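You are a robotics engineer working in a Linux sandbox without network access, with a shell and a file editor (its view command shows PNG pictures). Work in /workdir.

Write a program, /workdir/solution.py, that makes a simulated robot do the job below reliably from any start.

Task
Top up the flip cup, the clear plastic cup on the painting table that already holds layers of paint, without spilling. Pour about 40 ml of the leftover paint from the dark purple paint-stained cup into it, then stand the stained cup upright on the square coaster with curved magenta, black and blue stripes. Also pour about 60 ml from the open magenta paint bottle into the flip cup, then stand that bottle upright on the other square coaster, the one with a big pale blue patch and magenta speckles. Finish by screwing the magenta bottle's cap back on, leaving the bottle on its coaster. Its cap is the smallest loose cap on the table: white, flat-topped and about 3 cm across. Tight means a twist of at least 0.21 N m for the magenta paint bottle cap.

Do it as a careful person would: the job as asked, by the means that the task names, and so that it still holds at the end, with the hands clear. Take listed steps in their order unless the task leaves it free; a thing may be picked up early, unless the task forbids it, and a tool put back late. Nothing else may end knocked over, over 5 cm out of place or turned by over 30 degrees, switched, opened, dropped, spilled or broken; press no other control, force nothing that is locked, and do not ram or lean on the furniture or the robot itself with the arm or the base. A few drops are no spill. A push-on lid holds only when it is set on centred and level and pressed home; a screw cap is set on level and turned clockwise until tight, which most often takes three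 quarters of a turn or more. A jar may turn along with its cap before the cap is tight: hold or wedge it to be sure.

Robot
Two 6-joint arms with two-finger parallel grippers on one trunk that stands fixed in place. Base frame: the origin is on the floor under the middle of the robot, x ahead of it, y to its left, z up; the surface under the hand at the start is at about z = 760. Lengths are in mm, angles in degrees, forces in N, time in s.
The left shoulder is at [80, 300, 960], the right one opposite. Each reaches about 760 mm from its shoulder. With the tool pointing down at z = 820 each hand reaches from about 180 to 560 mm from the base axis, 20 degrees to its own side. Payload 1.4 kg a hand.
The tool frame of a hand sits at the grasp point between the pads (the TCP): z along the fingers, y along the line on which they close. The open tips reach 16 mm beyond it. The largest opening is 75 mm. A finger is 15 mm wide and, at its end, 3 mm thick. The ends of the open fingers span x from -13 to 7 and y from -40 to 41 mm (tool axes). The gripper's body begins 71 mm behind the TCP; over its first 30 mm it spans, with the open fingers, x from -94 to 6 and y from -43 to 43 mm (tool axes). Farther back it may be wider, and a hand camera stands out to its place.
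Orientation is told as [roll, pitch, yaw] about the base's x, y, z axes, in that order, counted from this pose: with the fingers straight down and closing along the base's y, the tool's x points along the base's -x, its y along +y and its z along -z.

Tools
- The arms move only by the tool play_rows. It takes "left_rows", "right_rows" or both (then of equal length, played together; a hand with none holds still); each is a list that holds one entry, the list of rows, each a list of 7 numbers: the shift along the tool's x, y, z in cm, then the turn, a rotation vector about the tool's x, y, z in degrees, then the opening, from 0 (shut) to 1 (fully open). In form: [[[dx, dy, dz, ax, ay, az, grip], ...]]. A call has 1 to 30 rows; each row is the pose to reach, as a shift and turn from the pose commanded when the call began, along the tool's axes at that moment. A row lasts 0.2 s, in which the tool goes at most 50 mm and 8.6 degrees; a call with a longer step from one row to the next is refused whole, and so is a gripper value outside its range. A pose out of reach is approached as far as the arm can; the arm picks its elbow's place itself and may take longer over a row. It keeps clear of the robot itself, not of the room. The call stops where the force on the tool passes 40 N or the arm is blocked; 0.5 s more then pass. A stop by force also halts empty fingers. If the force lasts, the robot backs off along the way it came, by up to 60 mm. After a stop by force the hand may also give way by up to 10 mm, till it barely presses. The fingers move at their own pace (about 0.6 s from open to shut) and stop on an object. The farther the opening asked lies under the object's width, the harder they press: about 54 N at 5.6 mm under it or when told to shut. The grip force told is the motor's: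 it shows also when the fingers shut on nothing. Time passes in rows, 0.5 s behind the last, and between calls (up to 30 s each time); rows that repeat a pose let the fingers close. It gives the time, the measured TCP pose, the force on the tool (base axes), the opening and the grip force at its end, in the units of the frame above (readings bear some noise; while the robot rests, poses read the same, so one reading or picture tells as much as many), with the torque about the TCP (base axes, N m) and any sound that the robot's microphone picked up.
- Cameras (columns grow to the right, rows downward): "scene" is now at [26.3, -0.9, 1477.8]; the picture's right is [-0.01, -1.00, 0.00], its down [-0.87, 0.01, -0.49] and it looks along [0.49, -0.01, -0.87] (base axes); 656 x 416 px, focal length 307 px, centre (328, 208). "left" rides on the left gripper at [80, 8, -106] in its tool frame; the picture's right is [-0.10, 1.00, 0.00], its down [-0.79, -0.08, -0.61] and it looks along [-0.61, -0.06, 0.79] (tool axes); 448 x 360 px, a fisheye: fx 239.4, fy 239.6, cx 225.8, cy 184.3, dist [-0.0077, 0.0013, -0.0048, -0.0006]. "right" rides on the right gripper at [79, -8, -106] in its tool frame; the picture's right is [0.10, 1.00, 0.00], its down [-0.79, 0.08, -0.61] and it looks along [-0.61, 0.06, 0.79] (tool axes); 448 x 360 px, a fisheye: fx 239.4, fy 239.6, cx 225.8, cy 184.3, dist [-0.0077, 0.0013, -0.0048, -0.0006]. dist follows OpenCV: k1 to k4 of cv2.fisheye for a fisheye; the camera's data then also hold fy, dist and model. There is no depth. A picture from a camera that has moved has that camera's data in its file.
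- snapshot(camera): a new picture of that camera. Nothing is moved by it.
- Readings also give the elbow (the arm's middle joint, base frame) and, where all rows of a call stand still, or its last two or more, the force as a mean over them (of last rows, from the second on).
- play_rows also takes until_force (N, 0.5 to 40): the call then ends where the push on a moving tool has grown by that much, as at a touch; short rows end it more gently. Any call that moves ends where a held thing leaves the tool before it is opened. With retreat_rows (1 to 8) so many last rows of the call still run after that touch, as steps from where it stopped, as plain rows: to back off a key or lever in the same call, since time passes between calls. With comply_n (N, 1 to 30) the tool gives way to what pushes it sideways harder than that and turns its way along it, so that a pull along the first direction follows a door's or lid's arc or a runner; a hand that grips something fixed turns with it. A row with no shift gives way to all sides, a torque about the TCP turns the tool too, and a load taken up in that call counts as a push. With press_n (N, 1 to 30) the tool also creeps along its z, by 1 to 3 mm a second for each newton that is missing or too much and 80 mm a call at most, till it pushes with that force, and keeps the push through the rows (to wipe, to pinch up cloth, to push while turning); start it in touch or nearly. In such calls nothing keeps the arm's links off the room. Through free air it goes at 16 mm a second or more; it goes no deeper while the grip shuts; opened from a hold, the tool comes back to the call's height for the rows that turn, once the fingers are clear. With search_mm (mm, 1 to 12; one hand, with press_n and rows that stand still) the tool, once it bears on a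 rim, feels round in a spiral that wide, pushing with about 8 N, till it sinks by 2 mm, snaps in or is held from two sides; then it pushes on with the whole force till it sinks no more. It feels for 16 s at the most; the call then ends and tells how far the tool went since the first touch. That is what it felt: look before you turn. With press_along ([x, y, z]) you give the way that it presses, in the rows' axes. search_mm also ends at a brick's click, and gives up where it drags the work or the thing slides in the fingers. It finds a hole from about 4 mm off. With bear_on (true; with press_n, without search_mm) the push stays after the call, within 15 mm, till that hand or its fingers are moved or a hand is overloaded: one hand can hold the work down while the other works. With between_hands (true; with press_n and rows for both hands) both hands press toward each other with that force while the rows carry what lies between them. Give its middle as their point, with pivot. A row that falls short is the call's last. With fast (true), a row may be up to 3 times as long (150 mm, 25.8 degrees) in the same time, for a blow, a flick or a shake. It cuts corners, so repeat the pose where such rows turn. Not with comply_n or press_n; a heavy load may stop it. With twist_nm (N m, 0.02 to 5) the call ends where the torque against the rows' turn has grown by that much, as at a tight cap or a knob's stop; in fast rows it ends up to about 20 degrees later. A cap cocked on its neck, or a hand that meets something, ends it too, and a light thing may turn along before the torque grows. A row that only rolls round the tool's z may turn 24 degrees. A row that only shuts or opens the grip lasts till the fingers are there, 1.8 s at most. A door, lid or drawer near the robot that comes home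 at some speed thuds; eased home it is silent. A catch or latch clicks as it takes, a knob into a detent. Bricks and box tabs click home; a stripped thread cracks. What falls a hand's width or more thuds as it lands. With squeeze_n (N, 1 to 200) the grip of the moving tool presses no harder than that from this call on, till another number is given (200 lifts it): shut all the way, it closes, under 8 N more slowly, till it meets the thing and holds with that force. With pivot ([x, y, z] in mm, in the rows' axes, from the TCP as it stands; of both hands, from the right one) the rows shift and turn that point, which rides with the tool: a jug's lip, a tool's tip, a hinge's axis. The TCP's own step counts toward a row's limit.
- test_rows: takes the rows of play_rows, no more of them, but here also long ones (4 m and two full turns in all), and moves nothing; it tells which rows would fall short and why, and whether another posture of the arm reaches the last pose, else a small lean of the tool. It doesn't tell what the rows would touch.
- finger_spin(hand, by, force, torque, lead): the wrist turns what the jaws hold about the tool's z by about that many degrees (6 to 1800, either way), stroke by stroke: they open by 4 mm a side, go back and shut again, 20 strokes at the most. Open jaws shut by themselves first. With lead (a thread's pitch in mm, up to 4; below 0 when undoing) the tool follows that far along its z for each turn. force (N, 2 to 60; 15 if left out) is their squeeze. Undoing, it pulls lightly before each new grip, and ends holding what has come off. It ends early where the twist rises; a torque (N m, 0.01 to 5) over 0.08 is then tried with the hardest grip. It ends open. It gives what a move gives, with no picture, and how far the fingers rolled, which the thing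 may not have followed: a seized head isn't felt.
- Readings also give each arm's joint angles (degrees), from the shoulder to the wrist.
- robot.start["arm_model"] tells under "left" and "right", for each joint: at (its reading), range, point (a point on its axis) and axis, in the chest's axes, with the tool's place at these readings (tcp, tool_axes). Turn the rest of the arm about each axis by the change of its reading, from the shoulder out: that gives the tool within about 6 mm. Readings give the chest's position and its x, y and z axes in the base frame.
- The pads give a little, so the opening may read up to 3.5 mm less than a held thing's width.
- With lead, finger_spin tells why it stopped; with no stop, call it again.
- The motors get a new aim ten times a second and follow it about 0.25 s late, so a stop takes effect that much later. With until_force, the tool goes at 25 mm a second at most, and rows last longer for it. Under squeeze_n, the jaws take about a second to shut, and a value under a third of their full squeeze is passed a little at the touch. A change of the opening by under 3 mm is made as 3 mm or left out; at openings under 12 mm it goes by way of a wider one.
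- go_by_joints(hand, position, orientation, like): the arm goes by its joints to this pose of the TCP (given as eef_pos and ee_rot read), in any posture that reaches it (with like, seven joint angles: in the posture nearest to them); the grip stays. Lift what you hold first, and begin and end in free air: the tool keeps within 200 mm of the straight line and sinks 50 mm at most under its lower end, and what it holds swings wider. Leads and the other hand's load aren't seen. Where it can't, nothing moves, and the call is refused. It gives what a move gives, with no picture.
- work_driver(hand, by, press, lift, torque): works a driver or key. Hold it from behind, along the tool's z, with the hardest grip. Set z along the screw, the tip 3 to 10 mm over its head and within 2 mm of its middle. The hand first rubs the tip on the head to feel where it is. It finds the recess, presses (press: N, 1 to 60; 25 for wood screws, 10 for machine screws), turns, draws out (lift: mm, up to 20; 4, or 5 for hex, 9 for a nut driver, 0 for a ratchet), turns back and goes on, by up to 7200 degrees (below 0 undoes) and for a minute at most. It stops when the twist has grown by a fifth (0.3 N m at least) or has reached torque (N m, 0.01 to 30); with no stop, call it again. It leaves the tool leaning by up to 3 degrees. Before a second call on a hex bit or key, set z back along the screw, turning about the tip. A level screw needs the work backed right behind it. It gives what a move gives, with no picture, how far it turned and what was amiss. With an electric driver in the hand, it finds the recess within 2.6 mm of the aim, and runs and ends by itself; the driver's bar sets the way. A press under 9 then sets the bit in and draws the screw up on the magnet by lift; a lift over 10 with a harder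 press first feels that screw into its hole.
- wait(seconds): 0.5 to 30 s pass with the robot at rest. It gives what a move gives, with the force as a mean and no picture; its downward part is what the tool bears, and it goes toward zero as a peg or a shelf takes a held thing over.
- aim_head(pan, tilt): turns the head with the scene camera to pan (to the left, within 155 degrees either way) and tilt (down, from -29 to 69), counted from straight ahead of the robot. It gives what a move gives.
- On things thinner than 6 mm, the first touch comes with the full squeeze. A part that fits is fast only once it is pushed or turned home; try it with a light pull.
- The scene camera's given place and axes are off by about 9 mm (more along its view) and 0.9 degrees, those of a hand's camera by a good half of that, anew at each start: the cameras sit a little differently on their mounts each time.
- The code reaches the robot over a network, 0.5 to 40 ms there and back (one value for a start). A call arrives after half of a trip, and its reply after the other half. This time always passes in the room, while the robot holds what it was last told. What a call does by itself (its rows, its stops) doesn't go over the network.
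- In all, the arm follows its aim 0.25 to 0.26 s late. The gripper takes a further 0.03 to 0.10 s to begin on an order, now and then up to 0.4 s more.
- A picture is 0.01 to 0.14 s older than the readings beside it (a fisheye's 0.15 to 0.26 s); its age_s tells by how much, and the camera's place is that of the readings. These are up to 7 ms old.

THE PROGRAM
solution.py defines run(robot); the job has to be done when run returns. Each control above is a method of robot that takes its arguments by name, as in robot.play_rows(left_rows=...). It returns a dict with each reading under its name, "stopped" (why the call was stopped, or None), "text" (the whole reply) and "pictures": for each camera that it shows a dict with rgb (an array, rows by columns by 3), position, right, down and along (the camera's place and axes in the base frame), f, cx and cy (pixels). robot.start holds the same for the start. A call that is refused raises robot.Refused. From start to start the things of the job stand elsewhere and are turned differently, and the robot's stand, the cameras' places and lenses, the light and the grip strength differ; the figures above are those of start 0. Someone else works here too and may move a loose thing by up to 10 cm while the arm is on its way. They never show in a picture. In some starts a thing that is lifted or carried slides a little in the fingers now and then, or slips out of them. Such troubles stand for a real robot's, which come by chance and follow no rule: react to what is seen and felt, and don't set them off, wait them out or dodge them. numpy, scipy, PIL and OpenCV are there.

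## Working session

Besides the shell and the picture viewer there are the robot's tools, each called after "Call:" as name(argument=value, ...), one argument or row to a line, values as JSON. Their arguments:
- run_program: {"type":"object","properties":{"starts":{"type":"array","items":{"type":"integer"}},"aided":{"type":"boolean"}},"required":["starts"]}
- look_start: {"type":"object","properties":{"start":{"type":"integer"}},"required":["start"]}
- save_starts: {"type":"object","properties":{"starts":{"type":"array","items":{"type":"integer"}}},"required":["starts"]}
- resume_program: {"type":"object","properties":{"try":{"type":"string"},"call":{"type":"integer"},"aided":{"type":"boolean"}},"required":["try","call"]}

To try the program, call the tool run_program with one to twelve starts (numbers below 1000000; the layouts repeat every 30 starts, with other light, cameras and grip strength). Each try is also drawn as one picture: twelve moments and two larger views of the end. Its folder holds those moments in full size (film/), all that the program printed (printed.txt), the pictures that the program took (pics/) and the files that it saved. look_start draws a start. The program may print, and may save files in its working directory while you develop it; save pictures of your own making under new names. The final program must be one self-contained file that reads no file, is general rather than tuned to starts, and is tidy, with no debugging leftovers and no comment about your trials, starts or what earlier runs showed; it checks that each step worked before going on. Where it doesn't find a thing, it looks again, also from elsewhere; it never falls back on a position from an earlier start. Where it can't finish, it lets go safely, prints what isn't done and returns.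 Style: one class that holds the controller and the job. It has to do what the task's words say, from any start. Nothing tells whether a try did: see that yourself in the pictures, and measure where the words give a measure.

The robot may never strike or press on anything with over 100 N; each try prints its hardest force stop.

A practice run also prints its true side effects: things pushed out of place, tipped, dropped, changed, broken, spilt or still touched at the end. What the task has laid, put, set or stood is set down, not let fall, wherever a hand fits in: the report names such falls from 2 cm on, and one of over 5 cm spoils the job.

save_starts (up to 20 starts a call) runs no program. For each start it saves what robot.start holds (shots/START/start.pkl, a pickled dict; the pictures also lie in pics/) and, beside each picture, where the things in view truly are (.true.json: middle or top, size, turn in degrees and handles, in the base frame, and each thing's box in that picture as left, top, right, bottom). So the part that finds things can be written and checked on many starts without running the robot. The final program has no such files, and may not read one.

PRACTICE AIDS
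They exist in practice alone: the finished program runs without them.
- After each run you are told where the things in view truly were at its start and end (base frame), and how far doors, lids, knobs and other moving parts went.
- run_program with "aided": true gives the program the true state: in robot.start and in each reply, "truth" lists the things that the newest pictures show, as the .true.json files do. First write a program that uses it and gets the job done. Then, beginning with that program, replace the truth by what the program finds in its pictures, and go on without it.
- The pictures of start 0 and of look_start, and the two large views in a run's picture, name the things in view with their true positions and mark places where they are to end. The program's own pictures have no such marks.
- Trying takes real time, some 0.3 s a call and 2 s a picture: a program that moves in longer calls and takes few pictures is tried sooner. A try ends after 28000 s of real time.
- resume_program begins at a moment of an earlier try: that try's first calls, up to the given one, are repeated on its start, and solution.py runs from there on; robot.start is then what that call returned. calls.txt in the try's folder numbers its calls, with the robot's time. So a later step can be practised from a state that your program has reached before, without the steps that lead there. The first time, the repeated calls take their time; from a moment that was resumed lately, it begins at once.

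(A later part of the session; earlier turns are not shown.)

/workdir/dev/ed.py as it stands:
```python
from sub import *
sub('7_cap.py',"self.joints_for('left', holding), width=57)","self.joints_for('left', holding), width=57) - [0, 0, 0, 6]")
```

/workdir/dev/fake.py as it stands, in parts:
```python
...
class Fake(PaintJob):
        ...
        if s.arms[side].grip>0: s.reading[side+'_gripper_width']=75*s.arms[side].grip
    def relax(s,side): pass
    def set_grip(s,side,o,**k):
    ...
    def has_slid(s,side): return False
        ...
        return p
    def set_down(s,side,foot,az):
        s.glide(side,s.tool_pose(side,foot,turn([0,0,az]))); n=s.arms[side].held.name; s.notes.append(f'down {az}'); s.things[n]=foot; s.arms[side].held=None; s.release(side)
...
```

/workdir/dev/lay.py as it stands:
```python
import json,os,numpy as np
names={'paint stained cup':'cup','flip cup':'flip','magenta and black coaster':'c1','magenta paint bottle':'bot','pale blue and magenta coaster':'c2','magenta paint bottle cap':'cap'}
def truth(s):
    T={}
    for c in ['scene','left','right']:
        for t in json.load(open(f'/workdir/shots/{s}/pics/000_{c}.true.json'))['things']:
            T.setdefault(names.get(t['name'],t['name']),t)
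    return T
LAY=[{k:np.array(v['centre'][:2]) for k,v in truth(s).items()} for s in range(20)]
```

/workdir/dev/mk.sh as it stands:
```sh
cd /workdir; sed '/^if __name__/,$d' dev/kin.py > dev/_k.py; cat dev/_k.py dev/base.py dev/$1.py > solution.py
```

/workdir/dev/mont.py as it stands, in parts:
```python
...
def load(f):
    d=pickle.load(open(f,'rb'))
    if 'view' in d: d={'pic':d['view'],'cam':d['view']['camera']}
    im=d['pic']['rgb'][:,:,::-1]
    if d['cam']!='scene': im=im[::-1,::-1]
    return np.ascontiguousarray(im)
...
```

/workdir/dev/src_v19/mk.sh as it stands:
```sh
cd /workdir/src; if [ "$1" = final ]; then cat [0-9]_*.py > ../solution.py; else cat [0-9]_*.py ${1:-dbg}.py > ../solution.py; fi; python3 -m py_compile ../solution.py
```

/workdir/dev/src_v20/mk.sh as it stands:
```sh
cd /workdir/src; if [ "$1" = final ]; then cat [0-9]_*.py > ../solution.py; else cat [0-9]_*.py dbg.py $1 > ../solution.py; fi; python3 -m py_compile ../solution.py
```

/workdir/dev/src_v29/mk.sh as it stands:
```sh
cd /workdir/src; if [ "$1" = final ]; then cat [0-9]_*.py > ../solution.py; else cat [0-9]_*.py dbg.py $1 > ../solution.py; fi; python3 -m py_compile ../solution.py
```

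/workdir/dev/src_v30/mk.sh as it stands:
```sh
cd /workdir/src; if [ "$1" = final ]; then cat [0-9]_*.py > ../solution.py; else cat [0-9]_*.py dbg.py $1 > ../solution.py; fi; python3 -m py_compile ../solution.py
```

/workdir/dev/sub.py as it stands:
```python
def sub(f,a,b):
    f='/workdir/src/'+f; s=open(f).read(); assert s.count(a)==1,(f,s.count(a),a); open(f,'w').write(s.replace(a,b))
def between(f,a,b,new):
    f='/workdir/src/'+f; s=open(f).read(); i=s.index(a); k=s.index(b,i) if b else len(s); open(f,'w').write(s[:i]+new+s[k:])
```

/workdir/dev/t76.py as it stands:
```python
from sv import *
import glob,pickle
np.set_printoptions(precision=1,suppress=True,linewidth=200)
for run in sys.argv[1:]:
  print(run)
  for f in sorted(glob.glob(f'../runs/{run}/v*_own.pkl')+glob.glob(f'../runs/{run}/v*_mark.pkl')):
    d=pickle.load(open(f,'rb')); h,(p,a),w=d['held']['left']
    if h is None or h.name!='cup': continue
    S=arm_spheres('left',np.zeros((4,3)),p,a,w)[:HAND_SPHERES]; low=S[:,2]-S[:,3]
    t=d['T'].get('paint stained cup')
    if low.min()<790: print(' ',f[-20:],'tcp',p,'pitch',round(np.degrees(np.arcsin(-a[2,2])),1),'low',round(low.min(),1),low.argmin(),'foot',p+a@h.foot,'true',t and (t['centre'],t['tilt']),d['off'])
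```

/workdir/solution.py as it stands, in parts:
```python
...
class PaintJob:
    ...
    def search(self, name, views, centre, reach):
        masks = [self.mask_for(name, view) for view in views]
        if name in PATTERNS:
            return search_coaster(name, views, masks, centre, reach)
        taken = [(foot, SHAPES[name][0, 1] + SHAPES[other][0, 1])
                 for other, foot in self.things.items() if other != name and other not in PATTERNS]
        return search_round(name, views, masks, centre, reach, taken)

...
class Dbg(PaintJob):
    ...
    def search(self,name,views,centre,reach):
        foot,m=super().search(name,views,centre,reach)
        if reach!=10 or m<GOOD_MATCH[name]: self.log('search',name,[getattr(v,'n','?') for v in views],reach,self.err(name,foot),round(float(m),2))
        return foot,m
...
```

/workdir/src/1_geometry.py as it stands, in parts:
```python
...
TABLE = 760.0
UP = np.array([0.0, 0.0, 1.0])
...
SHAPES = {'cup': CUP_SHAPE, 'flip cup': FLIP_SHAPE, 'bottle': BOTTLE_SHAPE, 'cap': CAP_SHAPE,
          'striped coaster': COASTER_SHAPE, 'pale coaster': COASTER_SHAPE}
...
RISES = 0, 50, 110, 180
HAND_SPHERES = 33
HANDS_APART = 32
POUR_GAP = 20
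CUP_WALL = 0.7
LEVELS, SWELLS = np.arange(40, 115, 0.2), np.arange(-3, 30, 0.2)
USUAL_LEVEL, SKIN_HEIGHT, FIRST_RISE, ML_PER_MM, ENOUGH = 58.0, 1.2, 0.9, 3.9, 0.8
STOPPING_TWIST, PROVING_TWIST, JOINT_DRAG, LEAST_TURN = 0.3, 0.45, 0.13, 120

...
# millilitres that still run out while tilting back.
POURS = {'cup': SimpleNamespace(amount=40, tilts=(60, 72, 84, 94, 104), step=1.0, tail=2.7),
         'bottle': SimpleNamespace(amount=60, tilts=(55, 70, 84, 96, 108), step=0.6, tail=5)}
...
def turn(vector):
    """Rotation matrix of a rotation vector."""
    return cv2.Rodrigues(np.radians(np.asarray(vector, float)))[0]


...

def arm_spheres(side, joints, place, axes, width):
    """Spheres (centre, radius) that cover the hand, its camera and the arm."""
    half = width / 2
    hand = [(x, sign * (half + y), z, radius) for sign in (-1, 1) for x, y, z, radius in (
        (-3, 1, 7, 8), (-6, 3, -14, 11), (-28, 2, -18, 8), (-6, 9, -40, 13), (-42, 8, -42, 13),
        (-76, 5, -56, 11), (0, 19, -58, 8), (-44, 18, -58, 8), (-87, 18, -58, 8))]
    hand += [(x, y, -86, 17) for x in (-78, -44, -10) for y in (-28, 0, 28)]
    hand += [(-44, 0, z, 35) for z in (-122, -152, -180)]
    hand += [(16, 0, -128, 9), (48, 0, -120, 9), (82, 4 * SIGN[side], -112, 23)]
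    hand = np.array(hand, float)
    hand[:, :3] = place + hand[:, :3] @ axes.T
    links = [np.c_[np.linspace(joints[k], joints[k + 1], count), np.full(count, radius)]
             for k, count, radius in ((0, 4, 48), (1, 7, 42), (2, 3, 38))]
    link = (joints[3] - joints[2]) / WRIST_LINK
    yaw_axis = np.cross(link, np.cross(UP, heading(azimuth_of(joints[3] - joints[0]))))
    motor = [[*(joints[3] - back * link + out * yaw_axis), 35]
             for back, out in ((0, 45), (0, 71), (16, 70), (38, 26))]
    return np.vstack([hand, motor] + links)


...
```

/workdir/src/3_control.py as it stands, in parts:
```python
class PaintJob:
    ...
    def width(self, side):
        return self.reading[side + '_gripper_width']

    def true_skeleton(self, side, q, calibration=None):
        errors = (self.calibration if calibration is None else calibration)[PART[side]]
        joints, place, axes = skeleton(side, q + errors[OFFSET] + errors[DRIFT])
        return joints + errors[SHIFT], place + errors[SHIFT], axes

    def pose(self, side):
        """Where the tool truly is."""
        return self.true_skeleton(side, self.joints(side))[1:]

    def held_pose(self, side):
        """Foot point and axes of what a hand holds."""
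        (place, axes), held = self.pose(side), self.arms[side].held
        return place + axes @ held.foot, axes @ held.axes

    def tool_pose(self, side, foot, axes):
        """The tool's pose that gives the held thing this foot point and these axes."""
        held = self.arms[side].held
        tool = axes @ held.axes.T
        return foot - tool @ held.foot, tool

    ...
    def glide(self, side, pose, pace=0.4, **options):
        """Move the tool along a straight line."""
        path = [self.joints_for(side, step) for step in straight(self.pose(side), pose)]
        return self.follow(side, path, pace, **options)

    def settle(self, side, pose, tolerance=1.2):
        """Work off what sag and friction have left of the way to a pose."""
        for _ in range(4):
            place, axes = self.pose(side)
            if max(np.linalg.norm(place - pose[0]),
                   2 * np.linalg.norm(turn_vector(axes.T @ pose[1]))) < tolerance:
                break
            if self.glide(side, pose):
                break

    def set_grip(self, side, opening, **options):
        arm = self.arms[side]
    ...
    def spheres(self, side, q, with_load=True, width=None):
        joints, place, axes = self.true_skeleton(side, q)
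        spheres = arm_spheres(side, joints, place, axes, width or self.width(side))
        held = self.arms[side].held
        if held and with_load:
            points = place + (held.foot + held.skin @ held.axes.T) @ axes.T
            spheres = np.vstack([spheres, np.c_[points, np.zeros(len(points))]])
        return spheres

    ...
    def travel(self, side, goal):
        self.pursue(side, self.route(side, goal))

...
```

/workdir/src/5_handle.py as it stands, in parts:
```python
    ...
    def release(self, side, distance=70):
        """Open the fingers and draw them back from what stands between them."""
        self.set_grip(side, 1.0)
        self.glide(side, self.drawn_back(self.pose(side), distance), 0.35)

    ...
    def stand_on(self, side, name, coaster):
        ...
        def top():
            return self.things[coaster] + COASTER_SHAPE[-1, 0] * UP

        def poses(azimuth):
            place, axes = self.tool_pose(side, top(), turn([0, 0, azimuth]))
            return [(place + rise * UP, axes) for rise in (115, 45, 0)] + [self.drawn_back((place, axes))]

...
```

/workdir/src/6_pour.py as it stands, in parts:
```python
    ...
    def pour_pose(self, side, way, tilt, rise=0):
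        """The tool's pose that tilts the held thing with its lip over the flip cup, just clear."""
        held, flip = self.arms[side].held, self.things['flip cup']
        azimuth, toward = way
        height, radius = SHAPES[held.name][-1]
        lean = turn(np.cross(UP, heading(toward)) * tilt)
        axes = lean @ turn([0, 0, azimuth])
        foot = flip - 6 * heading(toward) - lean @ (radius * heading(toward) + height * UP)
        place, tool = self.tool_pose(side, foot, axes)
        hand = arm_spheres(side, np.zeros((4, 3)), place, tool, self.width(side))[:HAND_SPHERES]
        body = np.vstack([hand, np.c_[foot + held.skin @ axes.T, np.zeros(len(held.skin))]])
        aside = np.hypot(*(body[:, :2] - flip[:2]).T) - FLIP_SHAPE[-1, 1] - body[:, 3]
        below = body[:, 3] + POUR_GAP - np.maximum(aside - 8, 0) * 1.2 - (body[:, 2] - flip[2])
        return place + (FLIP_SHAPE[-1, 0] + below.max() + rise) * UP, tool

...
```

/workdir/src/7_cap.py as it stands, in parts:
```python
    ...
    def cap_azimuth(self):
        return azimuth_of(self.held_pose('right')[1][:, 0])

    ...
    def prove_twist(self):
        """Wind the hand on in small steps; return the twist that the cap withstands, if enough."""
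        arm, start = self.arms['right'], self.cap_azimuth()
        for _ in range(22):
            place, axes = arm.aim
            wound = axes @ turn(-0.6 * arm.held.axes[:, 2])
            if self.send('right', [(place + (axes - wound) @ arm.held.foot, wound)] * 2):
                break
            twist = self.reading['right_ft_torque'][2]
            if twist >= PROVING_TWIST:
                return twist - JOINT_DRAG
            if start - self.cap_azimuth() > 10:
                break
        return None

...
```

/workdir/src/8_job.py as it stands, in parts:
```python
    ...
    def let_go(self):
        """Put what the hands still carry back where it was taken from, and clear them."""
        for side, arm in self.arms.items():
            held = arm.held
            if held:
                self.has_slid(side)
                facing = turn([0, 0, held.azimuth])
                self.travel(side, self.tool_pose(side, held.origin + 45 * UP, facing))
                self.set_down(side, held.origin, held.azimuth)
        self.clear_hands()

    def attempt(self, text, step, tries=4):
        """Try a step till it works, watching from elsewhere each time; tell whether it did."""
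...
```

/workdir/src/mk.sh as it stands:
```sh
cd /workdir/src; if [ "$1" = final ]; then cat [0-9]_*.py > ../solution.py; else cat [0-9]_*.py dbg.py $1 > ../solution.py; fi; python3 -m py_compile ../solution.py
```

View /workdir/view/a.png

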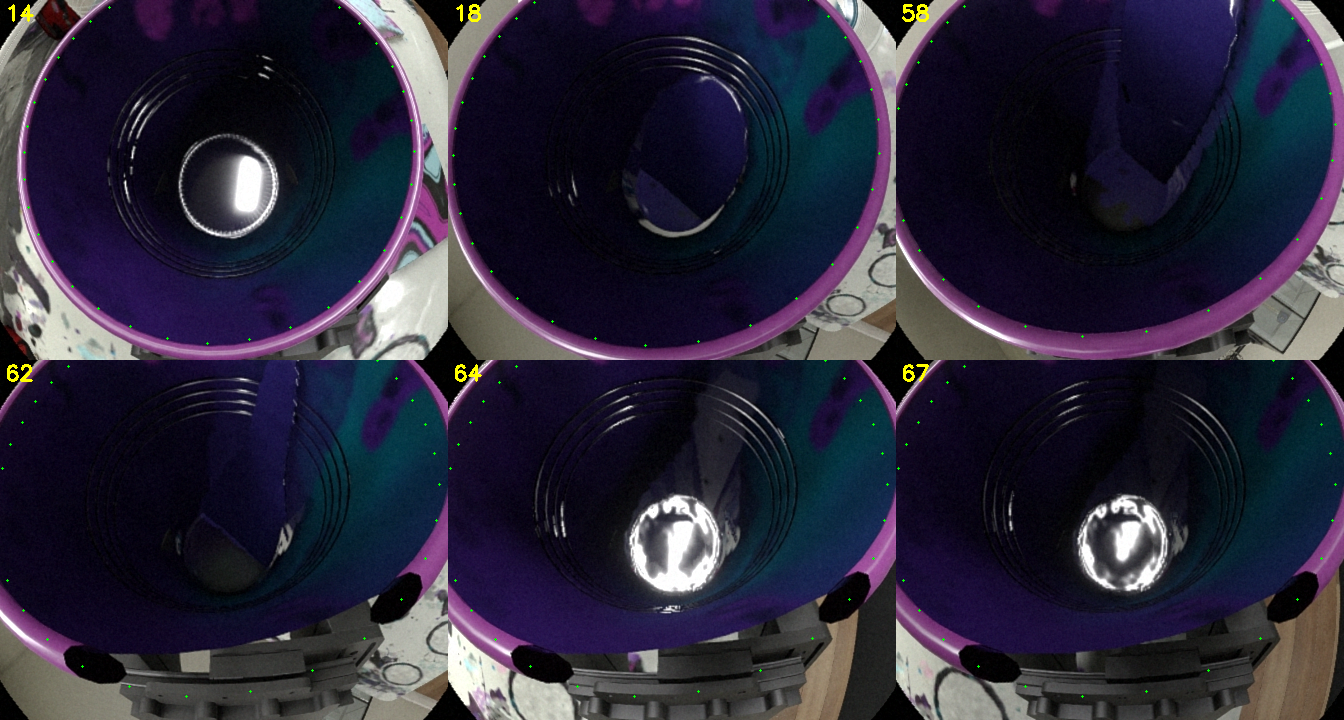

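```bash
cd /workdir; cp -r src dev/src_v31; cat dev/sub.py; python3 - <<'E'
import pickle,numpy as np
for s in (44,49,32,46):
    f=open(f'runs/036_start{s}/record.pkl','rb'); G=[];F=[]
    while True:
        try: n,tool,a,r=pickle.load(f)
        except EOFError: break
        if 'squeeze_n' in a: G.append((n,a['squeeze_n'],r.get('left_grip_force'),r.get('right_grip_force')))
        for k in('left','right'):
            w=r.get(k+'_wrist_force')
            if w and np.linalg.norm(w)>9: F.append((n,k[0],w))
    print(s,G); print(F)
E
```

```text
def sub(f,a,b):
    f='/workdir/src/'+f; s=open(f).read(); assert s.count(a)==1,(f,s.count(a),a); open(f,'w').write(s.replace(a,b))
def between(f,a,b,new):
    f='/workdir/src/'+f; s=open(f).read(); i=s.index(a); k=s.index(b,i) if b else len(s); open(f,'w').write(s[:i]+new+s[k:])
44 [(61, 25, 23.8, 0.0), (198, 30, 0.1, 28.0), (368, 30, 0.0, 25.8), (390, 35, 32.2, 25.8), (440, 30, 31.7, 25.4), (445, 30, 31.7, 26.5), (450, 30, 31.6, 26.5), (478, 30, 31.8, 26.7)]
[(126, 'l', [8.4, -5.0, -1.0]), (206, 'l', [-11.5, 0.1, -1.1]), (255, 'r', [-5.6, -7.8, 0.8]), (409, 'r', [-7.9, -3.2, -3.1])]
49 [(70, 25, 21.4, 0.0), (205, 30, 0.1, 31.1), (372, 30, 0.1, 30.4), (400, 35, 30.5, 30.1), (457, 30, 30.3, 30.4), (463, 30, 30.6, 30.3), (469, 30, 30.3, 30.8)]
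[(442, 'r', [-7.7, -4.1, -2.8])]
32 [(61, 25, 23.8, 0.1), (198, 30, 0.1, 26.2), (377, 30, 0.0, 31.4), (405, 35, 32.2, 31.2), (433, 30, 31.9, 31.8), (438, 30, 32.2, 26.4), (443, 30, 31.5, 26.4)]
[(21, 'l', [8.0, -2.3, 3.7]), (48, 'l', [-7.8, -4.9, 1.6]), (89, 'l', [9.6, -3.4, -3.5]), (95, 'l', [8.7, -3.9, -3.2]), (394, 'l', [9.7, 0.7, -3.7]), (417, 'r', [-7.6, -4.3, -2.6])]
46 [(73, 25, 20.5, 0.0), (215, 30, 0.0, 28.1), (398, 30, 0.0, 26.8), (426, 35, 33.1, 25.7), (467, 30, 33.1, 27.0), (473, 30, 32.9, 26.0), (479, 30, 33.2, 25.8)]
[(112, 'l', [8.7, -1.8, -2.1]), (168, 'l', [-4.8, -0.5, 10.4]), (169, 'l', [-5.4, 1.3, 17.8]), (170, 'l', [-2.4, 9.9, 23.0]), (171, 'l', [-4.3, 7.7, 28.7]), (172, 'l', [-5.6, 6.1, 32.8]), (174, 'l', [-4.4, 9.0, 33.8]), (175, 'l', [-5.5, 7.8, 34.4]), (179, 'l', [-3.9, -5.2, 10.4]), (180, 'l', [-4.6, -0.7, 16.1]), (181, 'l', [-5.9, -1.7, 18.4]), (182, 'l', [-8.2, -4.1, 21.4]), (183, 'l', [-7.1, 1.0, 25.3]), (185, 'l', [-3.6, 2.3, 9.7]), (230, 'r', [-6.1, -8.0, -2.4]), (267, 'r', [-8.0, -8.7, -0.4]), (273, 'r', [-4.7, -8.6, 0.1]), (306, 'r', [-6.4, -8.6, 0.0]), (321, 'r', [-7.6, -10.0, 0.0]), (431, 'r', [7.9, 7.3, 3.7]), (433, 'r', [-7.8, -6.3, -5.2]), (437, 'r', [-7.1, -7.0, -5.1]), (460, 'r', [-4.8, -6.6, -4.8]), (468, 'r', [-5.4, -8.1, -3.3])]
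```

```bash
cd /workdir/dev; cat > e10.py <<'E'
from sub import *
sub('1_geometry.py','HAND_SPHERES = 33\n','')
sub('1_geometry.py','''def arm_spheres(side, joints, place, axes, width):
    """Spheres (centre, radius) that cover the hand, its camera and the arm."""''','''def hand_spheres(side, place, axes, width):
    """Spheres (centre, radius) that cover a hand and its camera."""''')
sub('1_geometry.py','''    hand[:, :3] = place + hand[:, :3] @ axes.T
''','''    return np.c_[place + hand[:, :3] @ axes.T, hand[:, 3]]


def arm_spheres(joints):
    """Spheres that cover an arm's links and its wrist motor."""
''')
sub('1_geometry.py','return np.vstack([hand, motor] + links)','return np.vstack([motor] + links)')
sub('3_control.py','''        spheres = arm_spheres(side, joints, place, axes, width or self.width(side))
''','''        spheres = np.vstack([hand_spheres(side, place, axes, width or self.width(side)),
                             arm_spheres(joints)])
''')
sub('6_pour.py','''        hand = arm_spheres(side, np.zeros((4, 3)), place, tool, self.width(side))[:HAND_SPHERES]
''','''        hand = hand_spheres(side, place, tool, self.width(side))
''')
between('5_handle.py','    def set_down(','    def relax(','''    def resting_pose(self, side, spot, azimuth):
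        """The tool's pose that stands its load on a spot, leaned if the hand would touch first."""
        radius = SHAPES[self.arms[side].held.name][0, 1]
        for lean in range(15):
            place, axes = self.tool_pose(side, spot + radius * np.sin(np.radians(lean)) * UP,
                                         turn([0, 0, azimuth]) @ turn([0, lean, 0]))
            hand = hand_spheres(side, place, axes, self.width(side))
            lacking = TABLE - 2 - (hand[:, 2] - hand[:, 3]).min()
            if lacking <= 0:
                return place, axes
        return place + lacking * UP, axes

    def set_down(self, side, spot, azimuth):
        """Lower the held thing till it stands, let go and draw back."""
        arm = self.arms[side]
        name = arm.held.name
        place, axes = self.resting_pose(side, spot, azimuth)
        self.glide(side, (place + 14 * UP, axes))
        self.settle(side, (place + 14 * UP, axes), 2)
        if self.has_slid(side):
            raise RuntimeError(f'the {name} has slid in the fingers')
        place, axes = self.resting_pose(side, spot, azimuth)
        for _ in range(9):
            height = self.pose(side)[0][2]
            self.glide(side, (np.r_[place[:2], height - 5], axes), 0.15)
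            if self.bears(side) or self.pose(side)[0][2] > height - 2 and height < place[2] + 8:
                break
        self.relax(side)
        self.things[name], arm.held = np.r_[self.held_pose(side)[0][:2], spot[2]], None
        self.release(side)

''')
sub('5_handle.py',"place, axes = self.tool_pose(side, top(), turn([0, 0, azimuth]))","place, axes = self.resting_pose(side, top(), azimuth)")
sub('3_control.py','''    def true_skeleton(''','''    def bears(self, side):
        """Whether a hand or its load presses down on something."""
        return self.reading[side + '_wrist_force'][2] > BEARING

    def true_skeleton(''')
sub('3_control.py','''            if self.glide(side, pose):
                break

    def set_grip''','''            if self.bears(side) and pose[0][2] < place[2] or self.glide(side, pose):
                break

    def set_grip''')
sub('1_geometry.py','HANDS_APART = 32\n','HANDS_APART = 32\nBEARING = 15\n')
sub('8_job.py','''                facing = turn([0, 0, held.azimuth])
                self.travel(side, self.tool_pose(side, held.origin + 45 * UP, facing))
''','''                place, axes = self.resting_pose(side, held.origin, held.azimuth)
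                self.travel(side, (place + 45 * UP, axes))
''')
sub('7_cap.py','''        arm, start = self.arms['right'], self.cap_azimuth()
''','''        self.set_grip('right', 0.0, squeeze_n=PROVING_SQUEEZE)
        arm, start = self.arms['right'], self.cap_azimuth()
''')
sub('1_geometry.py','STOPPING_TWIST, PROVING_TWIST, JOINT_DRAG, LEAST_TURN = 0.3, 0.45, 0.13, 120','STOPPING_TWIST, PROVING_TWIST, JOINT_DRAG = 0.3, 0.45, 0.13\nPROVING_SQUEEZE, LEAST_TURN = 42, 120')
E
python3 e10.py; cd ..; sh src/mk.sh; cd dev; grep -l "arm_spheres\|HAND_SPHERES" *.py ../src/*.py; sed -i 's/S=arm_spheres(.left.,np.zeros((4,3)),p,a,w)\[:HAND_SPHERES\]/S=hand_spheres("left",p,a,w)/' t76.py
cat > t78.py <<'E'
from fake import *
import pickle
for run,n in (('036_start46',67),('036_start49',68),('036_start32',66)):
    d=pickle.load(open(glob.glob(f'../runs/{run}/v{n:03d}_*.pkl')[0],'rb')); h,(p,a),w=d['held']['left']
    j=Fake(d['things'],np.zeros(48)); j.arms['left'].held=h; j.reading['left_gripper_width']=w
    for spot in (d['things']['striped coaster']+7*UP,h.origin):
        P,A=j.resting_pose('left',spot,-79); print(run,P,'pitch',np.degrees(np.arcsin(-A[2,2])).round(1),'foot',P+A@h.foot,'lean',np.degrees(np.arccos(min(1,(A@h.axes)[2,2]))).round(1))
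E
OMP_NUM_THREADS=1 python3 t78.py; cat t48.py | head -40
```

```text
e10.py
t30.py
t44.py
t45.py
t67.py
t76.py
../src/1_geometry.py
../src/3_control.py
036_start46 [318.4 235.4 787.3] pitch 45.8 foot [318.  236.  772.3] lean 11.0
036_start46 [462.4 247.1 781.6] pitch 48.8 foot [461.8 248.4 766.8] lean 14.0
036_start49 [329.9 128.  797.8] pitch 40.3 foot [330. 128. 767.] lean 0.0
036_start49 [453.  265.6 791.8] pitch 42.3 foot [452.8 266.6 761. ] lean 2.0
036_start32 [303.  116.  801.9] pitch 41.9 foot [303. 116. 767.] lean 0.0
036_start32 [459.6 148.9 794.9] pitch 41.9 foot [459.6 148.9 760. ] lean 0.0
from t44 import *
from fake import Fake
import copy
class P(Fake):
    pour=PaintJob.pour
    def approach_flip_cup(s,side): return s.way,s.v0
    def snapshot(s,c):
        v=s.V[min(s.i,len(s.V)-1)]; s.i+=1; s.reading['time_s']=v.t+max(s.i-len(s.V),0); s.q[s.side]=s.joints_for(s.side,v.h[2]); return v
    def glide(s,side,pose,*a,**k): s.log.append(round(np.degrees(np.arccos((pose[1]@s.arms[side].held.axes)[2,2]))))
    def settle(s,*a): pass
    def go_home(s): pass
    def open_part(s,v): return s.v0.open
for run in ('019_start0','020_start2','029_start8'):
    for k,(f,v0,V) in enumerate(pours2(run)):
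        j=P({'flip cup':f},np.zeros(48)); side,h,p,w=V[0].h; j.side=side; j.arms[side].held=h; j.v0=v0; j.V=V; j.i=0; j.log=[]; j.level=v0.level; j.way=(-70,-130) if k==0 else (25,85)
        if k: j.poured['cup']=40
        try: j.pour(side,h.name)
        except RuntimeError as e: print(e)
        print(run,k,j.log,j.i,len(V),j.poured)
class C(Fake):
    screw=PaintJob.screw
    def swivel(s,foot,az,**o):
        a=s.cap_azimuth(); r=super().swivel(foot,az,**o); s.n+=bool(o); print(round(a),'->',round(s.cap_azimuth()),end='; ')
        return r[0],('the torque grew' if o and s.n>=s.N else None)
    def send(s,side,poses,**o):
        s.arms[side].aim=poses[-1]; s.reading['right_ft_torque'][2]+=.1
    def relax(s,side): s.arms[side].aim=s.read_pose(side)
from fake import layout
for N in (4,1):
    j=C(*layout(0)); j.n=0; j.N=N; j.reading['right_ft_torque']=[0,0,0]; j.things['bottle']=j.things['pale coaster']+7*UP
    try: j.close_bottle(); j.inspect()
    except RuntimeError as e: print(e); j.let_go(); print(j.things['cap'],j.pose('right')[0],j.pose('left')[0])
```

```bash
cd /workdir; sed -i 's/step=1.0, tail=2.7/step=1.0, tail=4/' src/1_geometry.py; cp src/exp.py dev/exp_inject.py; ls runs/036_start46/*state*; sed -n '150,156p' runs/036_start46/calls.txt | cut -c1-150; cat > src/exp.py <<'E'

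STATE='/workdir/runs/036_start46/state153_stand_on.pkl'
def experiment(j):
    for text,step in (('s1',partial(j.stand_on,'left','cup','striped coaster')),('s2',partial(j.stand_on,'right','bottle','pale coaster')),('cap',j.close_bottle),('end',j.inspect)):
        if not j.attempt(text,step): return
E
sh src/mk.sh exp.py; cd dev;  OMP_NUM_THREADS=1 python3 fake.py '[(i,2) for i in (0,16)]' | cut -c1-300
```

```text
runs/036_start46/state041_pour.pkl
runs/036_start46/state153_stand_on.pkl
runs/036_start46/state194_pour.pkl
runs/036_start46/state338_stand_on.pkl
runs/036_start46/state370_close_bottle.pkl
runs/036_start46/state401_steady_bottle.pkl
runs/036_start46/state427_seat_cap.pkl
runs/036_start46/state459_screw.pkl
150 151.4 s snapshot
151 153.7 s play_rows
152 153.8 s test_rows
153 157.9 s play_rows
154 158.9 s wait
155 159.0 s snapshot
156 159.5 s snapshot
multiprocessing.pool.RemoteTraceback: 
"""
Traceback (most recent call last):
  File "/workdir/dev/fake.py", line 65, in trial
    for j.stage,f in (('p1',lambda:j.pour('left','cup')),('s1',lambda:j.stand_on('left','cup','striped coaster')),('p2',lambda:j.pour('right','bottle')),('s2',lambda:j.stand_on('right','bottle','pale coaster')),('cap',j.close_bottle),('end',j.inspect)): f()
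                                                                                                                                                                                                                                                              ~^^
  File "all", line 1690, in close_bottle
  File "all", line 1614, in seat_cap
  File "all", line 916, in settle
  File "all", line 681, in bears
KeyError: 'right_wrist_force'
"""

The above exception was the direct cause of the following exception:

Traceback (most recent call last):
  File "/workdir/dev/fake.py", line 70, in <module>
    for r in mp.Pool(2).imap(trial,eval(sys.argv[1])): print(r,flush=True)
             ~~~~~~~~~~~~~~~^^^^^^^^^^^^^^^^^^^^^^^^^
KeyError: 'right_wrist_force'
```

```bash
cd /workdir/dev; sed -i "s/    def relax(s,side): pass/    def relax(s,side): pass\n    def bears(s,side): return False/" fake.py; OMP_NUM_THREADS=1 python3 fake.py '[(i,2) for i in (0,16)]' | cut -c1-300
```

```text
(0, 2) gap(9, 'end right') w | cup p42 -79/0.7 | way(-70, -145)/0.9 cam360,-135 | down -79 | w | bottle p12 35/1.0 | way(10, 85)/1.0 cam360,105 | down 19 | cap p65 2/0.8 | w | bottle p12 -87/1.0 | stroke 88,8/0.7 8s
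(16, 2) gap(14, 'cap left') w | cup p42 -79/0.7 | way(-65, -110)/1.0 cam360,-165 | down -79 | w | bottle p12 35/1.0 | w | way(15, 90)/1.0 cam270,105 | down 67 | cap p65 18/0.8 | w | bottle p12 -111/0.4 | stroke 96,16/1.5 7s
```

Call:
resume_program(
  try="036_start46",
  call=153,
  aided=true,
)

```text
start 46: the program ran to its end; ended at 443 s after 218 calls; force stops 0; side effects: none; picture: runs/037_start46/film.png
truly, at the start (base frame, mm): paint stained cup middle [459.0, 246.0, 822.0], turned 150.0 degrees; flip cup middle [546.0, 118.0, 822.0], turned 84.0 degrees; magenta and black coaster middle [315.0, 233.0, 763.0], turned 115.0 degrees; magenta paint bottle middle [525.0, -139.0, 845.0], turned -63.0 degrees; pale blue and magenta coaster middle [352.0, 37.0, 763.0], turned -144.0 degrees; magenta paint bottle cap middle [370.0, -110.0, 768.0], turned -90.0 degrees; purple coated stir stick middle [650.0, -350.0, 761.0], turned -4.0 degrees; clean stir stick middle [646.0, -380.0, 761.0], turned -1.0 degrees; clean stir stick middle [642.0, -410.0, 761.0], turned 2.0 degrees; plastic riser middle [668.0, 476.0, 791.0], turned -90.0 degrees; orange stained stir stick middle [618.0, 56.0, 761.0], turned -85.0 degrees; plastic riser middle [689.0, 44.0, 791.0], turned -90.0 degrees
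truly, at the end (base frame, mm): paint stained cup middle [319.0, 235.0, 829.0], turned 155.0 degrees; flip cup middle [546.0, 118.0, 822.0], turned 84.0 degrees; magenta and black coaster middle [315.0, 233.0, 763.0], turned 115.0 degrees; magenta paint bottle middle [354.0, 40.0, 852.0], turned -31.0 degrees; pale blue and magenta coaster middle [352.0, 37.0, 763.0], turned -144.0 degrees; magenta paint bottle cap middle [354.0, 40.0, 932.0], turned 80.0 degrees; clean stir stick middle [646.0, -380.0, 761.0], turned -1.0 degrees; clean stir stick middle [642.0, -410.0, 761.0], turned 2.0 degrees; purple coated stir stick middle [650.0, -350.0, 761.0], turned -4.0 degrees; plastic riser middle [668.0, 476.0, 791.0], turned -90.0 degrees
The cap is tight after 262 degrees, at about 0.32 N m.
```

```bash
cd /workdir; grep -v test_rows runs/037_start46/log.txt | grep -vE "pursue|search" | cut -c1-200;  python3 - <<'E'
import pickle,numpy as np
f=open('runs/037_start46/record.pkl','rb')
while True:
    try: n,tool,a,r=pickle.load(f)
    except EOFError: break
    if 160<=n<=184:
        t=[x for x in r.get('truth') or [] if x['name']=='paint stained cup']
        print(n,tool,r.get('left_eef_pos'),r.get('left_wrist_force'),r.get('left_gripper_width'),[(x['centre'],x['tilt']) for x in t])
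    if 'squeeze_n' in a: print(n,a['squeeze_n'],r.get('right_grip_force'),r.get('right_gripper_width'))
E
```

```text
[153 158] == stand_on left cup striped coaster
[153 158] == take left cup
[156 159]   own 62 [-1.  1.] [1.9 1.1 6.6] err [-0.1  3.  -2.8] tilt 60.9 63 w 60.2
[163 171]   own 64 [-1.  1.] [1.8 0.7 6.6] err [-3.1  0.8 -7. ] tilt 6.0 10 w 60.2
[167 174]   hold cup [65, 66] [6.4 4.9] err [-3.6  0.6 -7.3] tilt 6.0 10 w 60.2 => err [-3.1 -2.3  1.3] tilt 9.4 d [ 6.1  0.1 -6.8] -3.4
[167 174] == set_down left -79
[169 176]   own 67 [-0.8  1. ] [1.8 0.7 6.6] err [-4.1 -3.   2.1] tilt 10.5 11 w 60.2
[173 180] == release left
[179 186] == stands_on cup striped coaster
[179 186]   -> stands_on True 0s
[183 197] == stand_on right bottle pale coaster
[183 197] == take right bottle
[193 205] == reach_for right bottle 19
[204 220]   -> reach_for True 0s
[205 220]   mark 74 [-3.5 -0.1  1.1] [-0.2 -0.5 -0.3] 0.63 err [3.2 1.4 0. ] tilt 0.0 0 w 56.4
[210 224]   own 76 [0.2 0.8] [6.2 6.1 6.3] err [3.9 2.  1.2] tilt 0.7 1 w 56.4
[217 234]   own 78 [0.5 0.5] [6.3 6.3 6.3] err [1.1 5.1 4.1] tilt 0.0 1 w 56.4
[221 236]   hold bottle [79, 80] [6.9 4.6] err [1.2 5.3 3.6] tilt 0.2 1 w 56.4 => err [-2.1  1.1  4.2] tilt 1.0 d [ 0.2  0.  -4.1] -0.9
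[221 236] == set_down right 51
[224 239]   own 81 [0.8 0.5] [6.4 6.3 6.3] err [-2.   1.8  4.8] tilt 0.3 1 w 56.4
[228 243] == release right
[234 249] == stands_on bottle pale coaster
[234 249]   -> stands_on True 1s
[238 257] == close_bottle
[238 257] == take right cap
[245 263] == reach_for right cap 18
[258 279]   -> reach_for True 1s
[261 285] == steady_bottle
[271 294] == reach_for left bottle -105
[282 313]   -> reach_for True 2s
[283 314] == seat_cap 88
[292 326]   hold cap [92] [7.3 6.4] err [ 1.2 -0.4  1.3] tilt 0.2 3 w 30.2 => err [ 1.1 -0.4  1. ] tilt 2.8 d [-0.3  0.1  0.5] -2.9
[292 326]   mouth [359.7  43.4 938.2] d [-1.1  0.8  0. ] rel [-1.9  0.1 33.3] true rel [-2.  -1.  33.5] tilts 3 0
[297 330]   hold cap [93] [7.3 7.3] err [ 0.3 -0.8  1.2] tilt 0.4 0 w 30.2 => err [ 0.2 -1.   1.4] tilt 0.5 d [ 0.   0.  -0.2] -0.7
[297 330]   mouth [359.7  44.3 938.2] d [0. 1. 0.] rel [ 0.3 -0.8 26.7] true rel [ 1.   0.  26.5] tilts 0 0
[306 339]   lowered [ 0.3  0.5 -1. ] [1.9, 2.3, 1.1] true rel [ 1.   1.  -0.5] tilts 1 0
[312 344]   hold cap [94] [7.3 7.3] err [ 1.2 -1.1  2.1] tilt 0.1 1 w 30.2 => err [ 1.1 -1.   2. ] tilt 0.1 d [-0.1  0.   0.1] -0.0
[312 344]   mouth [360.7  44.2 938.1] d [ 0.9 -0.1  0. ] rel [-0.8  0.3 33.4] true rel [ 0.   1.  32.5] tilts 1 0
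[318 349]   hold cap [95] [7.4 7.3] err [ 1.3 -0.9  1.7] tilt 0.3 1 w 30.2 => err [ 1.3 -0.9  1.7] tilt 0.4 d [-0.  -0.  -0.1] -0.2
[318 349]   mouth [360.2  43.9 938.1] d [-0.5 -0.3  0. ] rel [-0.1  0.7 27.2] true rel [ 0.   1.  26.5] tilts 1 0
[332 362]   lowered [ -0.1   0.2 -10.9] [0.9, 0.8, 5.2] true rel [  0.    0.  -10.5] tilts 0 0
[333 363]   -> seat_cap [359.6  44.5 927.4] 3s
[333 363] == screw 88 8
[334 368]   swivel 8 79.5 False [ 0.  -0.6 -0.6] [-3.4, -4.5, -2.3] [-0.1, 0.09, 0.08] 30.2 true rel [  0.    0.  -11.5] tilts 0 0 [-97.0, -31.0]
[337 375]   swivel 88 -79.5 False [-1.8  0.4 -0.7] [-9.0, -7.3, -3.3] [0.01, -0.08, -0.02] 43.2 true rel [  0.    0.  -11.5] tilts 0 0 [-97.0, -31.0]
[339 384]   swivel 8 80.0 False [ 0.1 -1.3 -0.9] [1.2, 0.0, 1.6] [-0.03, 0.08, 0.12] 30.5 true rel [  1.   -1.  -12.5] tilts 0 0 [-177.0, -31.0]
[342 390]   swivel 88 -79.9 False [-1.6  0.3  0.1] [-2.6, -0.5, -1.6] [-0.01, -0.05, -0.05] 43.4 true rel [  1.   -1.  -12.5] tilts 0 0 [-177.0, -31.0]
[344 399]   swivel 8 80.0 False [ 0.6 -1.4 -0.7] [0.6, -0.7, 0.8] [0.0, 0.04, 0.14] 30.7 true rel [  0.   -1.  -13.5] tilts 1 0 [103.0, -31.0]
[347 406]   swivel 88 -79.9 False [-0.6 -0.5 -0.2] [-4.3, -3.3, -2.2] [-0.05, -0.05, -0.04] 43.7 true rel [  1.   -1.  -13.5] tilts 0 0 [103.0, -31.0]
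[349 412] >> play_rows ['stopped in row 7 (right hand): the torque grew by the amount asked; the commanded pose is now the measured one']
[350 413]   swivel 8 22.4 True [-0.8 -0.6 -0.9] [0.0, 0.9, 0.5] [-0.07, 0.0, -0.09] 30.7 true rel [  0.   -1.  -13.5] tilts 0 0 [81.0, -31.0]
[352 416]   twist 65.7 [-0.01, 0.03, -0.03] [0.9, 1.3, 0.4] [358.6  43.9 926.5] true rel [  0.   -1.  -13.5] tilts 0 0 [81.0, -31.0]
[353 417]   twist 65.6 [0.04, -0.04, 0.12] [0.3, -1.0, -0.3] [358.6  44.1 926.6] true rel [  0.   -1.  -13.5] tilts 0 0 [80.0, -31.0]
[354 418]   twist 65.5 [-0.01, 0.08, 0.15] [2.1, 0.9, 0.1] [358.9  43.8 926.5] true rel [  0.   -1.  -13.5] tilts 0 0 [80.0, -31.0]
[355 419]   twist 65.4 [0.0, 0.03, 0.28] [1.6, 1.2, 0.0] [358.6  43.9 926.5] true rel [  0.   -1.  -13.5] tilts 0 0 [80.0, -31.0]
[356 420]   twist 65.3 [0.03, 0.0, 0.34] [2.9, 0.6, 1.8] [358.6  43.9 926.5] true rel [  0.   -1.  -13.5] tilts 0 0 [80.0, -31.0]
[357 421]   twist 65.0 [0.03, -0.01, 0.45] [4.1, 2.1, 1.5] [358.6  43.9 926.5] true rel [  0.   -1.  -13.5] tilts 0 0 [80.0, -31.0]
[357 421] PRINT The cap is tight after 262 degrees, at about 0.32 N m.
[357 421] == inspect
[358 422] == release right 52
[363 430] == release left 52
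[369 442] == stands_on cup striped coaster
[369 442]   -> stands_on True 0s
[371 443] == stands_on bottle pale coaster
[371 443]   -> stands_on True 0s
160 snapshot None None None [([576.0, 190.0, 971.0], 64)]
161 test_rows None None None [([576.0, 190.0, 971.0], 64)]
162 play_rows [315.5, 241.0, 846.6] [0.7, 1.3, 1.4] 60.2 [([316.0, 226.0, 882.0], 10)]
163 snapshot None None None [([316.0, 226.0, 882.0], 10)]
164 wait [315.0, 240.7, 846.4] [-0.1, -0.4, 1.4] 60.2 [([316.0, 226.0, 882.0], 10)]
165 snapshot None None None [([316.0, 226.0, 882.0], 10)]
166 wait [315.0, 240.7, 846.3] [-0.1, -0.9, 1.3] 60.2 [([316.0, 226.0, 882.0], 10)]
167 snapshot None None None [([316.0, 226.0, 882.0], 10)]
168 play_rows [317.2, 239.6, 809.7] [0.8, 1.0, 1.3] 60.2 [([320.0, 225.0, 845.0], 11)]
169 snapshot None None None [([320.0, 225.0, 845.0], 11)]
170 play_rows [318.8, 241.7, 804.3] [-1.8, -1.7, 1.6] 60.2 [([320.0, 226.0, 840.0], 11)]
171 play_rows [314.7, 240.1, 798.8] [-0.2, 0.5, 3.7] 60.2 [([317.0, 225.0, 835.0], 12)]
172 play_rows [317.4, 239.8, 797.4] [-0.9, -1.7, 1.1] 60.2 [([319.0, 224.0, 833.0], 10)]
173 play_rows [317.1, 239.5, 797.6] [-0.8, -1.1, 0.7] 60.2 [([319.0, 225.0, 833.0], 10)]
174 play_rows [317.3, 239.6, 797.6] [-1.7, -1.5, 1.4] 74.9 [([319.0, 235.0, 829.0], 0)]
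175 play_rows [304.0, 312.0, 800.0] [-0.3, -1.5, 1.1] 74.9 [([319.0, 235.0, 829.0], 0)]
176 wait [304.1, 312.0, 800.0] [-1.3, -2.1, 1.5] 74.9 [([319.0, 235.0, 829.0], 0)]
177 snapshot None None None [([319.0, 235.0, 829.0], 0)]
178 wait [304.1, 312.0, 800.0] [-1.4, -2.6, 0.9] 74.9 [([319.0, 235.0, 829.0], 0)]
179 snapshot None None None [([319.0, 235.0, 829.0], 0)]
180 test_rows None None None [([319.0, 235.0, 829.0], 0)]
181 play_rows [304.2, 312.1, 799.9] [-1.2, -2.3, 0.7] 74.9 [([319.0, 235.0, 829.0], 0)]
182 test_rows None None None [([319.0, 235.0, 829.0], 0)]
183 play_rows [335.1, 338.1, 1026.7] [5.6, 1.4, 3.5] 74.9 [([319.0, 235.0, 829.0], 0)]
184 wait [334.9, 337.8, 1026.3] [2.3, 1.7, 1.1] 74.9 [([319.0, 235.0, 829.0], 0)]
204 30 28.3 56.4
258 30 26.9 30.5
282 35 26.3 30.5
338 30 27.1 30.5
343 30 26.6 30.7
348 30 27.7 30.7
351 42 43.5 30.5
```

```bash
cd /workdir; sh src/mk.sh final; wc solution.py; awk 'length>104{print FILENAME": "FNR": "length}' solution.py; python3 -m pyflakes solution.py 2>&1 | head; python3 - <<'E'
import re,ast
s=open('solution.py').read(); t=ast.parse(s)
names=[n.name for n in ast.walk(t) if isinstance(n,ast.FunctionDef)]
for n in t.body:
    if isinstance(n,ast.Assign):
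        for x in ast.walk(n.targets[0]):
            if isinstance(x,ast.Name): names.append(x.id)
print([n for n in names if len(re.findall(r'\b'+n+r'\b',s))<2])
print([ (n.name) for n in ast.walk(t) if isinstance(n,ast.FunctionDef) and not ast.get_docstring(n) and n.end_lineno-n.lineno>9])
print([l for l in s.split('\n') if re.search(r'open\(|truth|pickle|start \d|debug|trial',l)])
E
sed -n 44,90p solution.py
```

```text
 1756 10231 87486 solution.py
solution.py: 521: 105
solution.py: 577: 106
solution.py: 851: 106
solution.py: 1151: 109
solution.py: 1193: 110
solution.py: 1204: 106
solution.py: 1273: 105
solution.py: 1381: 106
python3.13: No module named pyflakes
['__init__']
['__init__', 'run']
['        trials = random.multivariate_normal(mean, scatter, 500)', '        trials[0] = mean', '        changes = trials @ spread', '        best = trials[np.argsort(0.004 * (trials ** 2).sum(1) - match)[:40]]']
COASTER_SHAPE = np.array([(0, 62), (7, 62)])
SHAPES = {'cup': CUP_SHAPE, 'flip cup': FLIP_SHAPE, 'bottle': BOTTLE_SHAPE, 'cap': CAP_SHAPE,
          'striped coaster': COASTER_SHAPE, 'pale coaster': COASTER_SHAPE}

# The coasters' faces in 1 cm cells, from pale blue (0) over grey or black (2) to magenta (9).
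PATTERNS = {
    'striped coaster': ('2353241111', '4443154344', '5320023320', '1123332000', '1478775201',
                        '2678888423', '2323588524', '1123258624', '0455427854', '2411425775'),
    'pale coaster': ('1137886564', '0013674674', '0101344784', '1100245686', '1000122367',
                     '2000001136', '4000100025', '3000000025', '1210000025', '2431101212')}

GOOD_MATCH = {'cup': 0.52, 'flip cup': 0.33, 'bottle': 0.48, 'mouth': 0.8, 'cap': 0.48,
              'striped coaster': 0.75, 'pale coaster': 0.75}
WORKSPACE = np.array([500.0, 20.0, TABLE]), (290, 420)

MOVED_BY = 100
RISES = 0, 50, 110, 180
HANDS_APART = 32
BEARING = 15
POUR_GAP = 20
CUP_WALL = 0.7
LEVELS, SWELLS = np.arange(40, 115, 0.2), np.arange(-3, 30, 0.2)
USUAL_LEVEL, SKIN_HEIGHT, FIRST_RISE, ML_PER_MM, ENOUGH = 58.0, 1.2, 0.9, 3.9, 0.8
STOPPING_TWIST, PROVING_TWIST, JOINT_DRAG = 0.3, 0.45, 0.13
PROVING_SQUEEZE, LEAST_TURN = 42, 120

PLACINGS = ('left', 'cup', 'striped coaster'), ('right', 'bottle', 'pale coaster')

# Each pour: millilitres, tilts to plan for, the step that keeps up a gentle flow, and the
# millilitres that still run out while tilting back.
POURS = {'cup': SimpleNamespace(amount=40, tilts=(60, 72, 84, 94, 104), step=1.0, tail=4),
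         'bottle': SimpleNamespace(amount=60, tilts=(55, 70, 84, 96, 108), step=0.6, tail=5)}

# How each thing is taken: pitch and roll of the tool, azimuths to choose from, the TCP's way
# in as (back, up) from the thing's foot, the opening, the squeeze, and the width it must have.
GRASPS = {
    'cup': SimpleNamespace(pitch=42, roll=180, azimuths=range(-135, -20, 8), opening=1.0,
                           way=((70, 135), (70, 37), (1, 35)), squeeze=25, widths=(56, 71)),
    'bottle': SimpleNamespace(pitch=12, roll=0, azimuths=range(-45, 85, 8), opening=1.0,
                              way=((90, 108), (0, 105)), squeeze=30, widths=(50, 61)),
    'cap': SimpleNamespace(pitch=65, roll=0, azimuths=range(-70, 115, 8), opening=0.75,
                           way=((4, 100), (4, 46), (4, 21)), squeeze=30, widths=(26, 35))}
STEADYING_GRASPS = [
    SimpleNamespace(pitch=pitch, roll=roll, azimuths=range(-135, 30, 6), opening=1.0,
                    way=((56, height + 4), (3, height)), squeeze=35, widths=(50, 61))
    for pitch, roll, height in ((12, 180, 100), (7, 0, 100), (12, 0, 100), (20, 0, 62))]
```

```bash
cd /workdir; cp solution.py /tmp/before.py; grep -n '.\{101,\}' src/[0-9]*.py
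```

```text
src/2_vision.py:55:            np.c_[seen, (eyes[:, 2:] > height) | (np.abs(angles) < 1.3), np.repeat(seen[:, :1], 7, 1)])
src/2_vision.py:181:            foot = near[joint_likeness(name, views, masks, near, upright(len(near)), sigma).argmax()]
src/2_vision.py:204:        cv2.matchTemplate(top_view, sample(pattern, (cells @ turn([0, 0, yaw]))[..., 1::-1] / 9.8 + 5.5),
src/2_vision.py:216:        match = edge_match(view, sigma, centres + MOUTH_RADIUS * circle, np.cross(UP, circle)).mean(1)
src/2_vision.py:260:    arc = np.array([heading(azimuth_of(foot - view.place) + angle) for angle in np.linspace(-60, 60, 49)])
src/2_vision.py:268:    gauge.wall, gauge.showing = in_sight(radii[:, None, None] * arc + LEVELS[:, None, None] * UP, 41)
src/2_vision.py:299:    contrast = blur(contrast, 2).clip(0).sum(1) / (gauge.showing.sum(1) + 6) / np.median(grey[-100:])
src/2_vision.py:301:    peak = (contrast - 0.7 * contrast.max()).clip(0) * (np.abs(LEVELS - LEVELS[contrast.argmax()]) < 4)
src/3_control.py:93:            weight = 1 / (tolerance * np.sqrt(1 + (error ** 2).sum(1, keepdims=True) / tolerance ** 2))
src/3_control.py:213:        return {side + '_rows': [[np.r_[axes.T @ (p - place) / 10, turn_vector(axes.T @ a), grip].tolist()
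src/3_control.py:263:                                                  JOINT_RANGE[:, 0] + 0.3, JOINT_RANGE[:, 1] - 0.3)))
src/3_control.py:434:                self.travel(side, (np.array([x, y * sign, 1000.0]), attitude(-azimuth * sign, pitch)))
src/4_find.py:59:        """A new picture by a hand's camera, as a score for poses of its load in the tool's frame."""
src/4_find.py:68:        *held.seen, held.match, _ = fit_pose(self.own_score(side), np.zeros(3), held.foot, held.axes, spread)
src/4_find.py:77:        if np.hypot(slip[0] / 3, slip[1] / 4) > 1 and match > max(unmoved + 0.07, 0.55 * held.match):
src/4_find.py:110:            sight = np.linspace(target, camera, 20)[4:] + np.multiply.outer([-18, 0, 18], axes[:, 1])[:, None]
src/4_find.py:117:            free = min([(np.linalg.norm(sight[:, None] - screen[:, :3], axis=-1) - screen[:, 3]).min()]
src/4_find.py:121:                free = min(free, (np.linalg.norm(sight[:, None] - arm[:, :3], axis=-1) - arm[:, 3]).min())
src/5_handle.py:28:            if match < (0.6 if stage else 0.9) * GOOD_MATCH[name] or np.linalg.norm(foot - planned) > 14:
src/5_handle.py:136:            return [(place + rise * UP, axes) for rise in (115, 45, 0)] + [self.drawn_back((place, axes))]
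src/6_pour.py:21:        return [self.pour_pose(side, way, tilts[0], 40)] + [self.pour_pose(side, way, t) for t in tilts]
src/6_pour.py:50:            self.watch(watcher, 'flip cup', 70, (270, 310, 360), (50, 58), poses + [self.pose(side)])
src/6_pour.py:56:            if self.find('flip cup', [view]) and np.linalg.norm(self.things['flip cup'] - planned) < 15:
src/6_pour.py:61:        """Update the paint's rise by its edge on the wall and, once it is marbled, by its pattern."""
src/7_cap.py:16:        merits = [self.merit('right', [self.cap_pose(mouth + rise * UP, azimuth) for rise in (-13, 34)],
src/7_cap.py:25:            self.grip('left', 'bottle', STEADYING_GRASPS, lambda pose: self.plan_strokes(pose)[0] / 2)
src/7_cap.py:29:        """Middle of the bottle's mouth at its known height, as the right hand sees it past the cap."""
```

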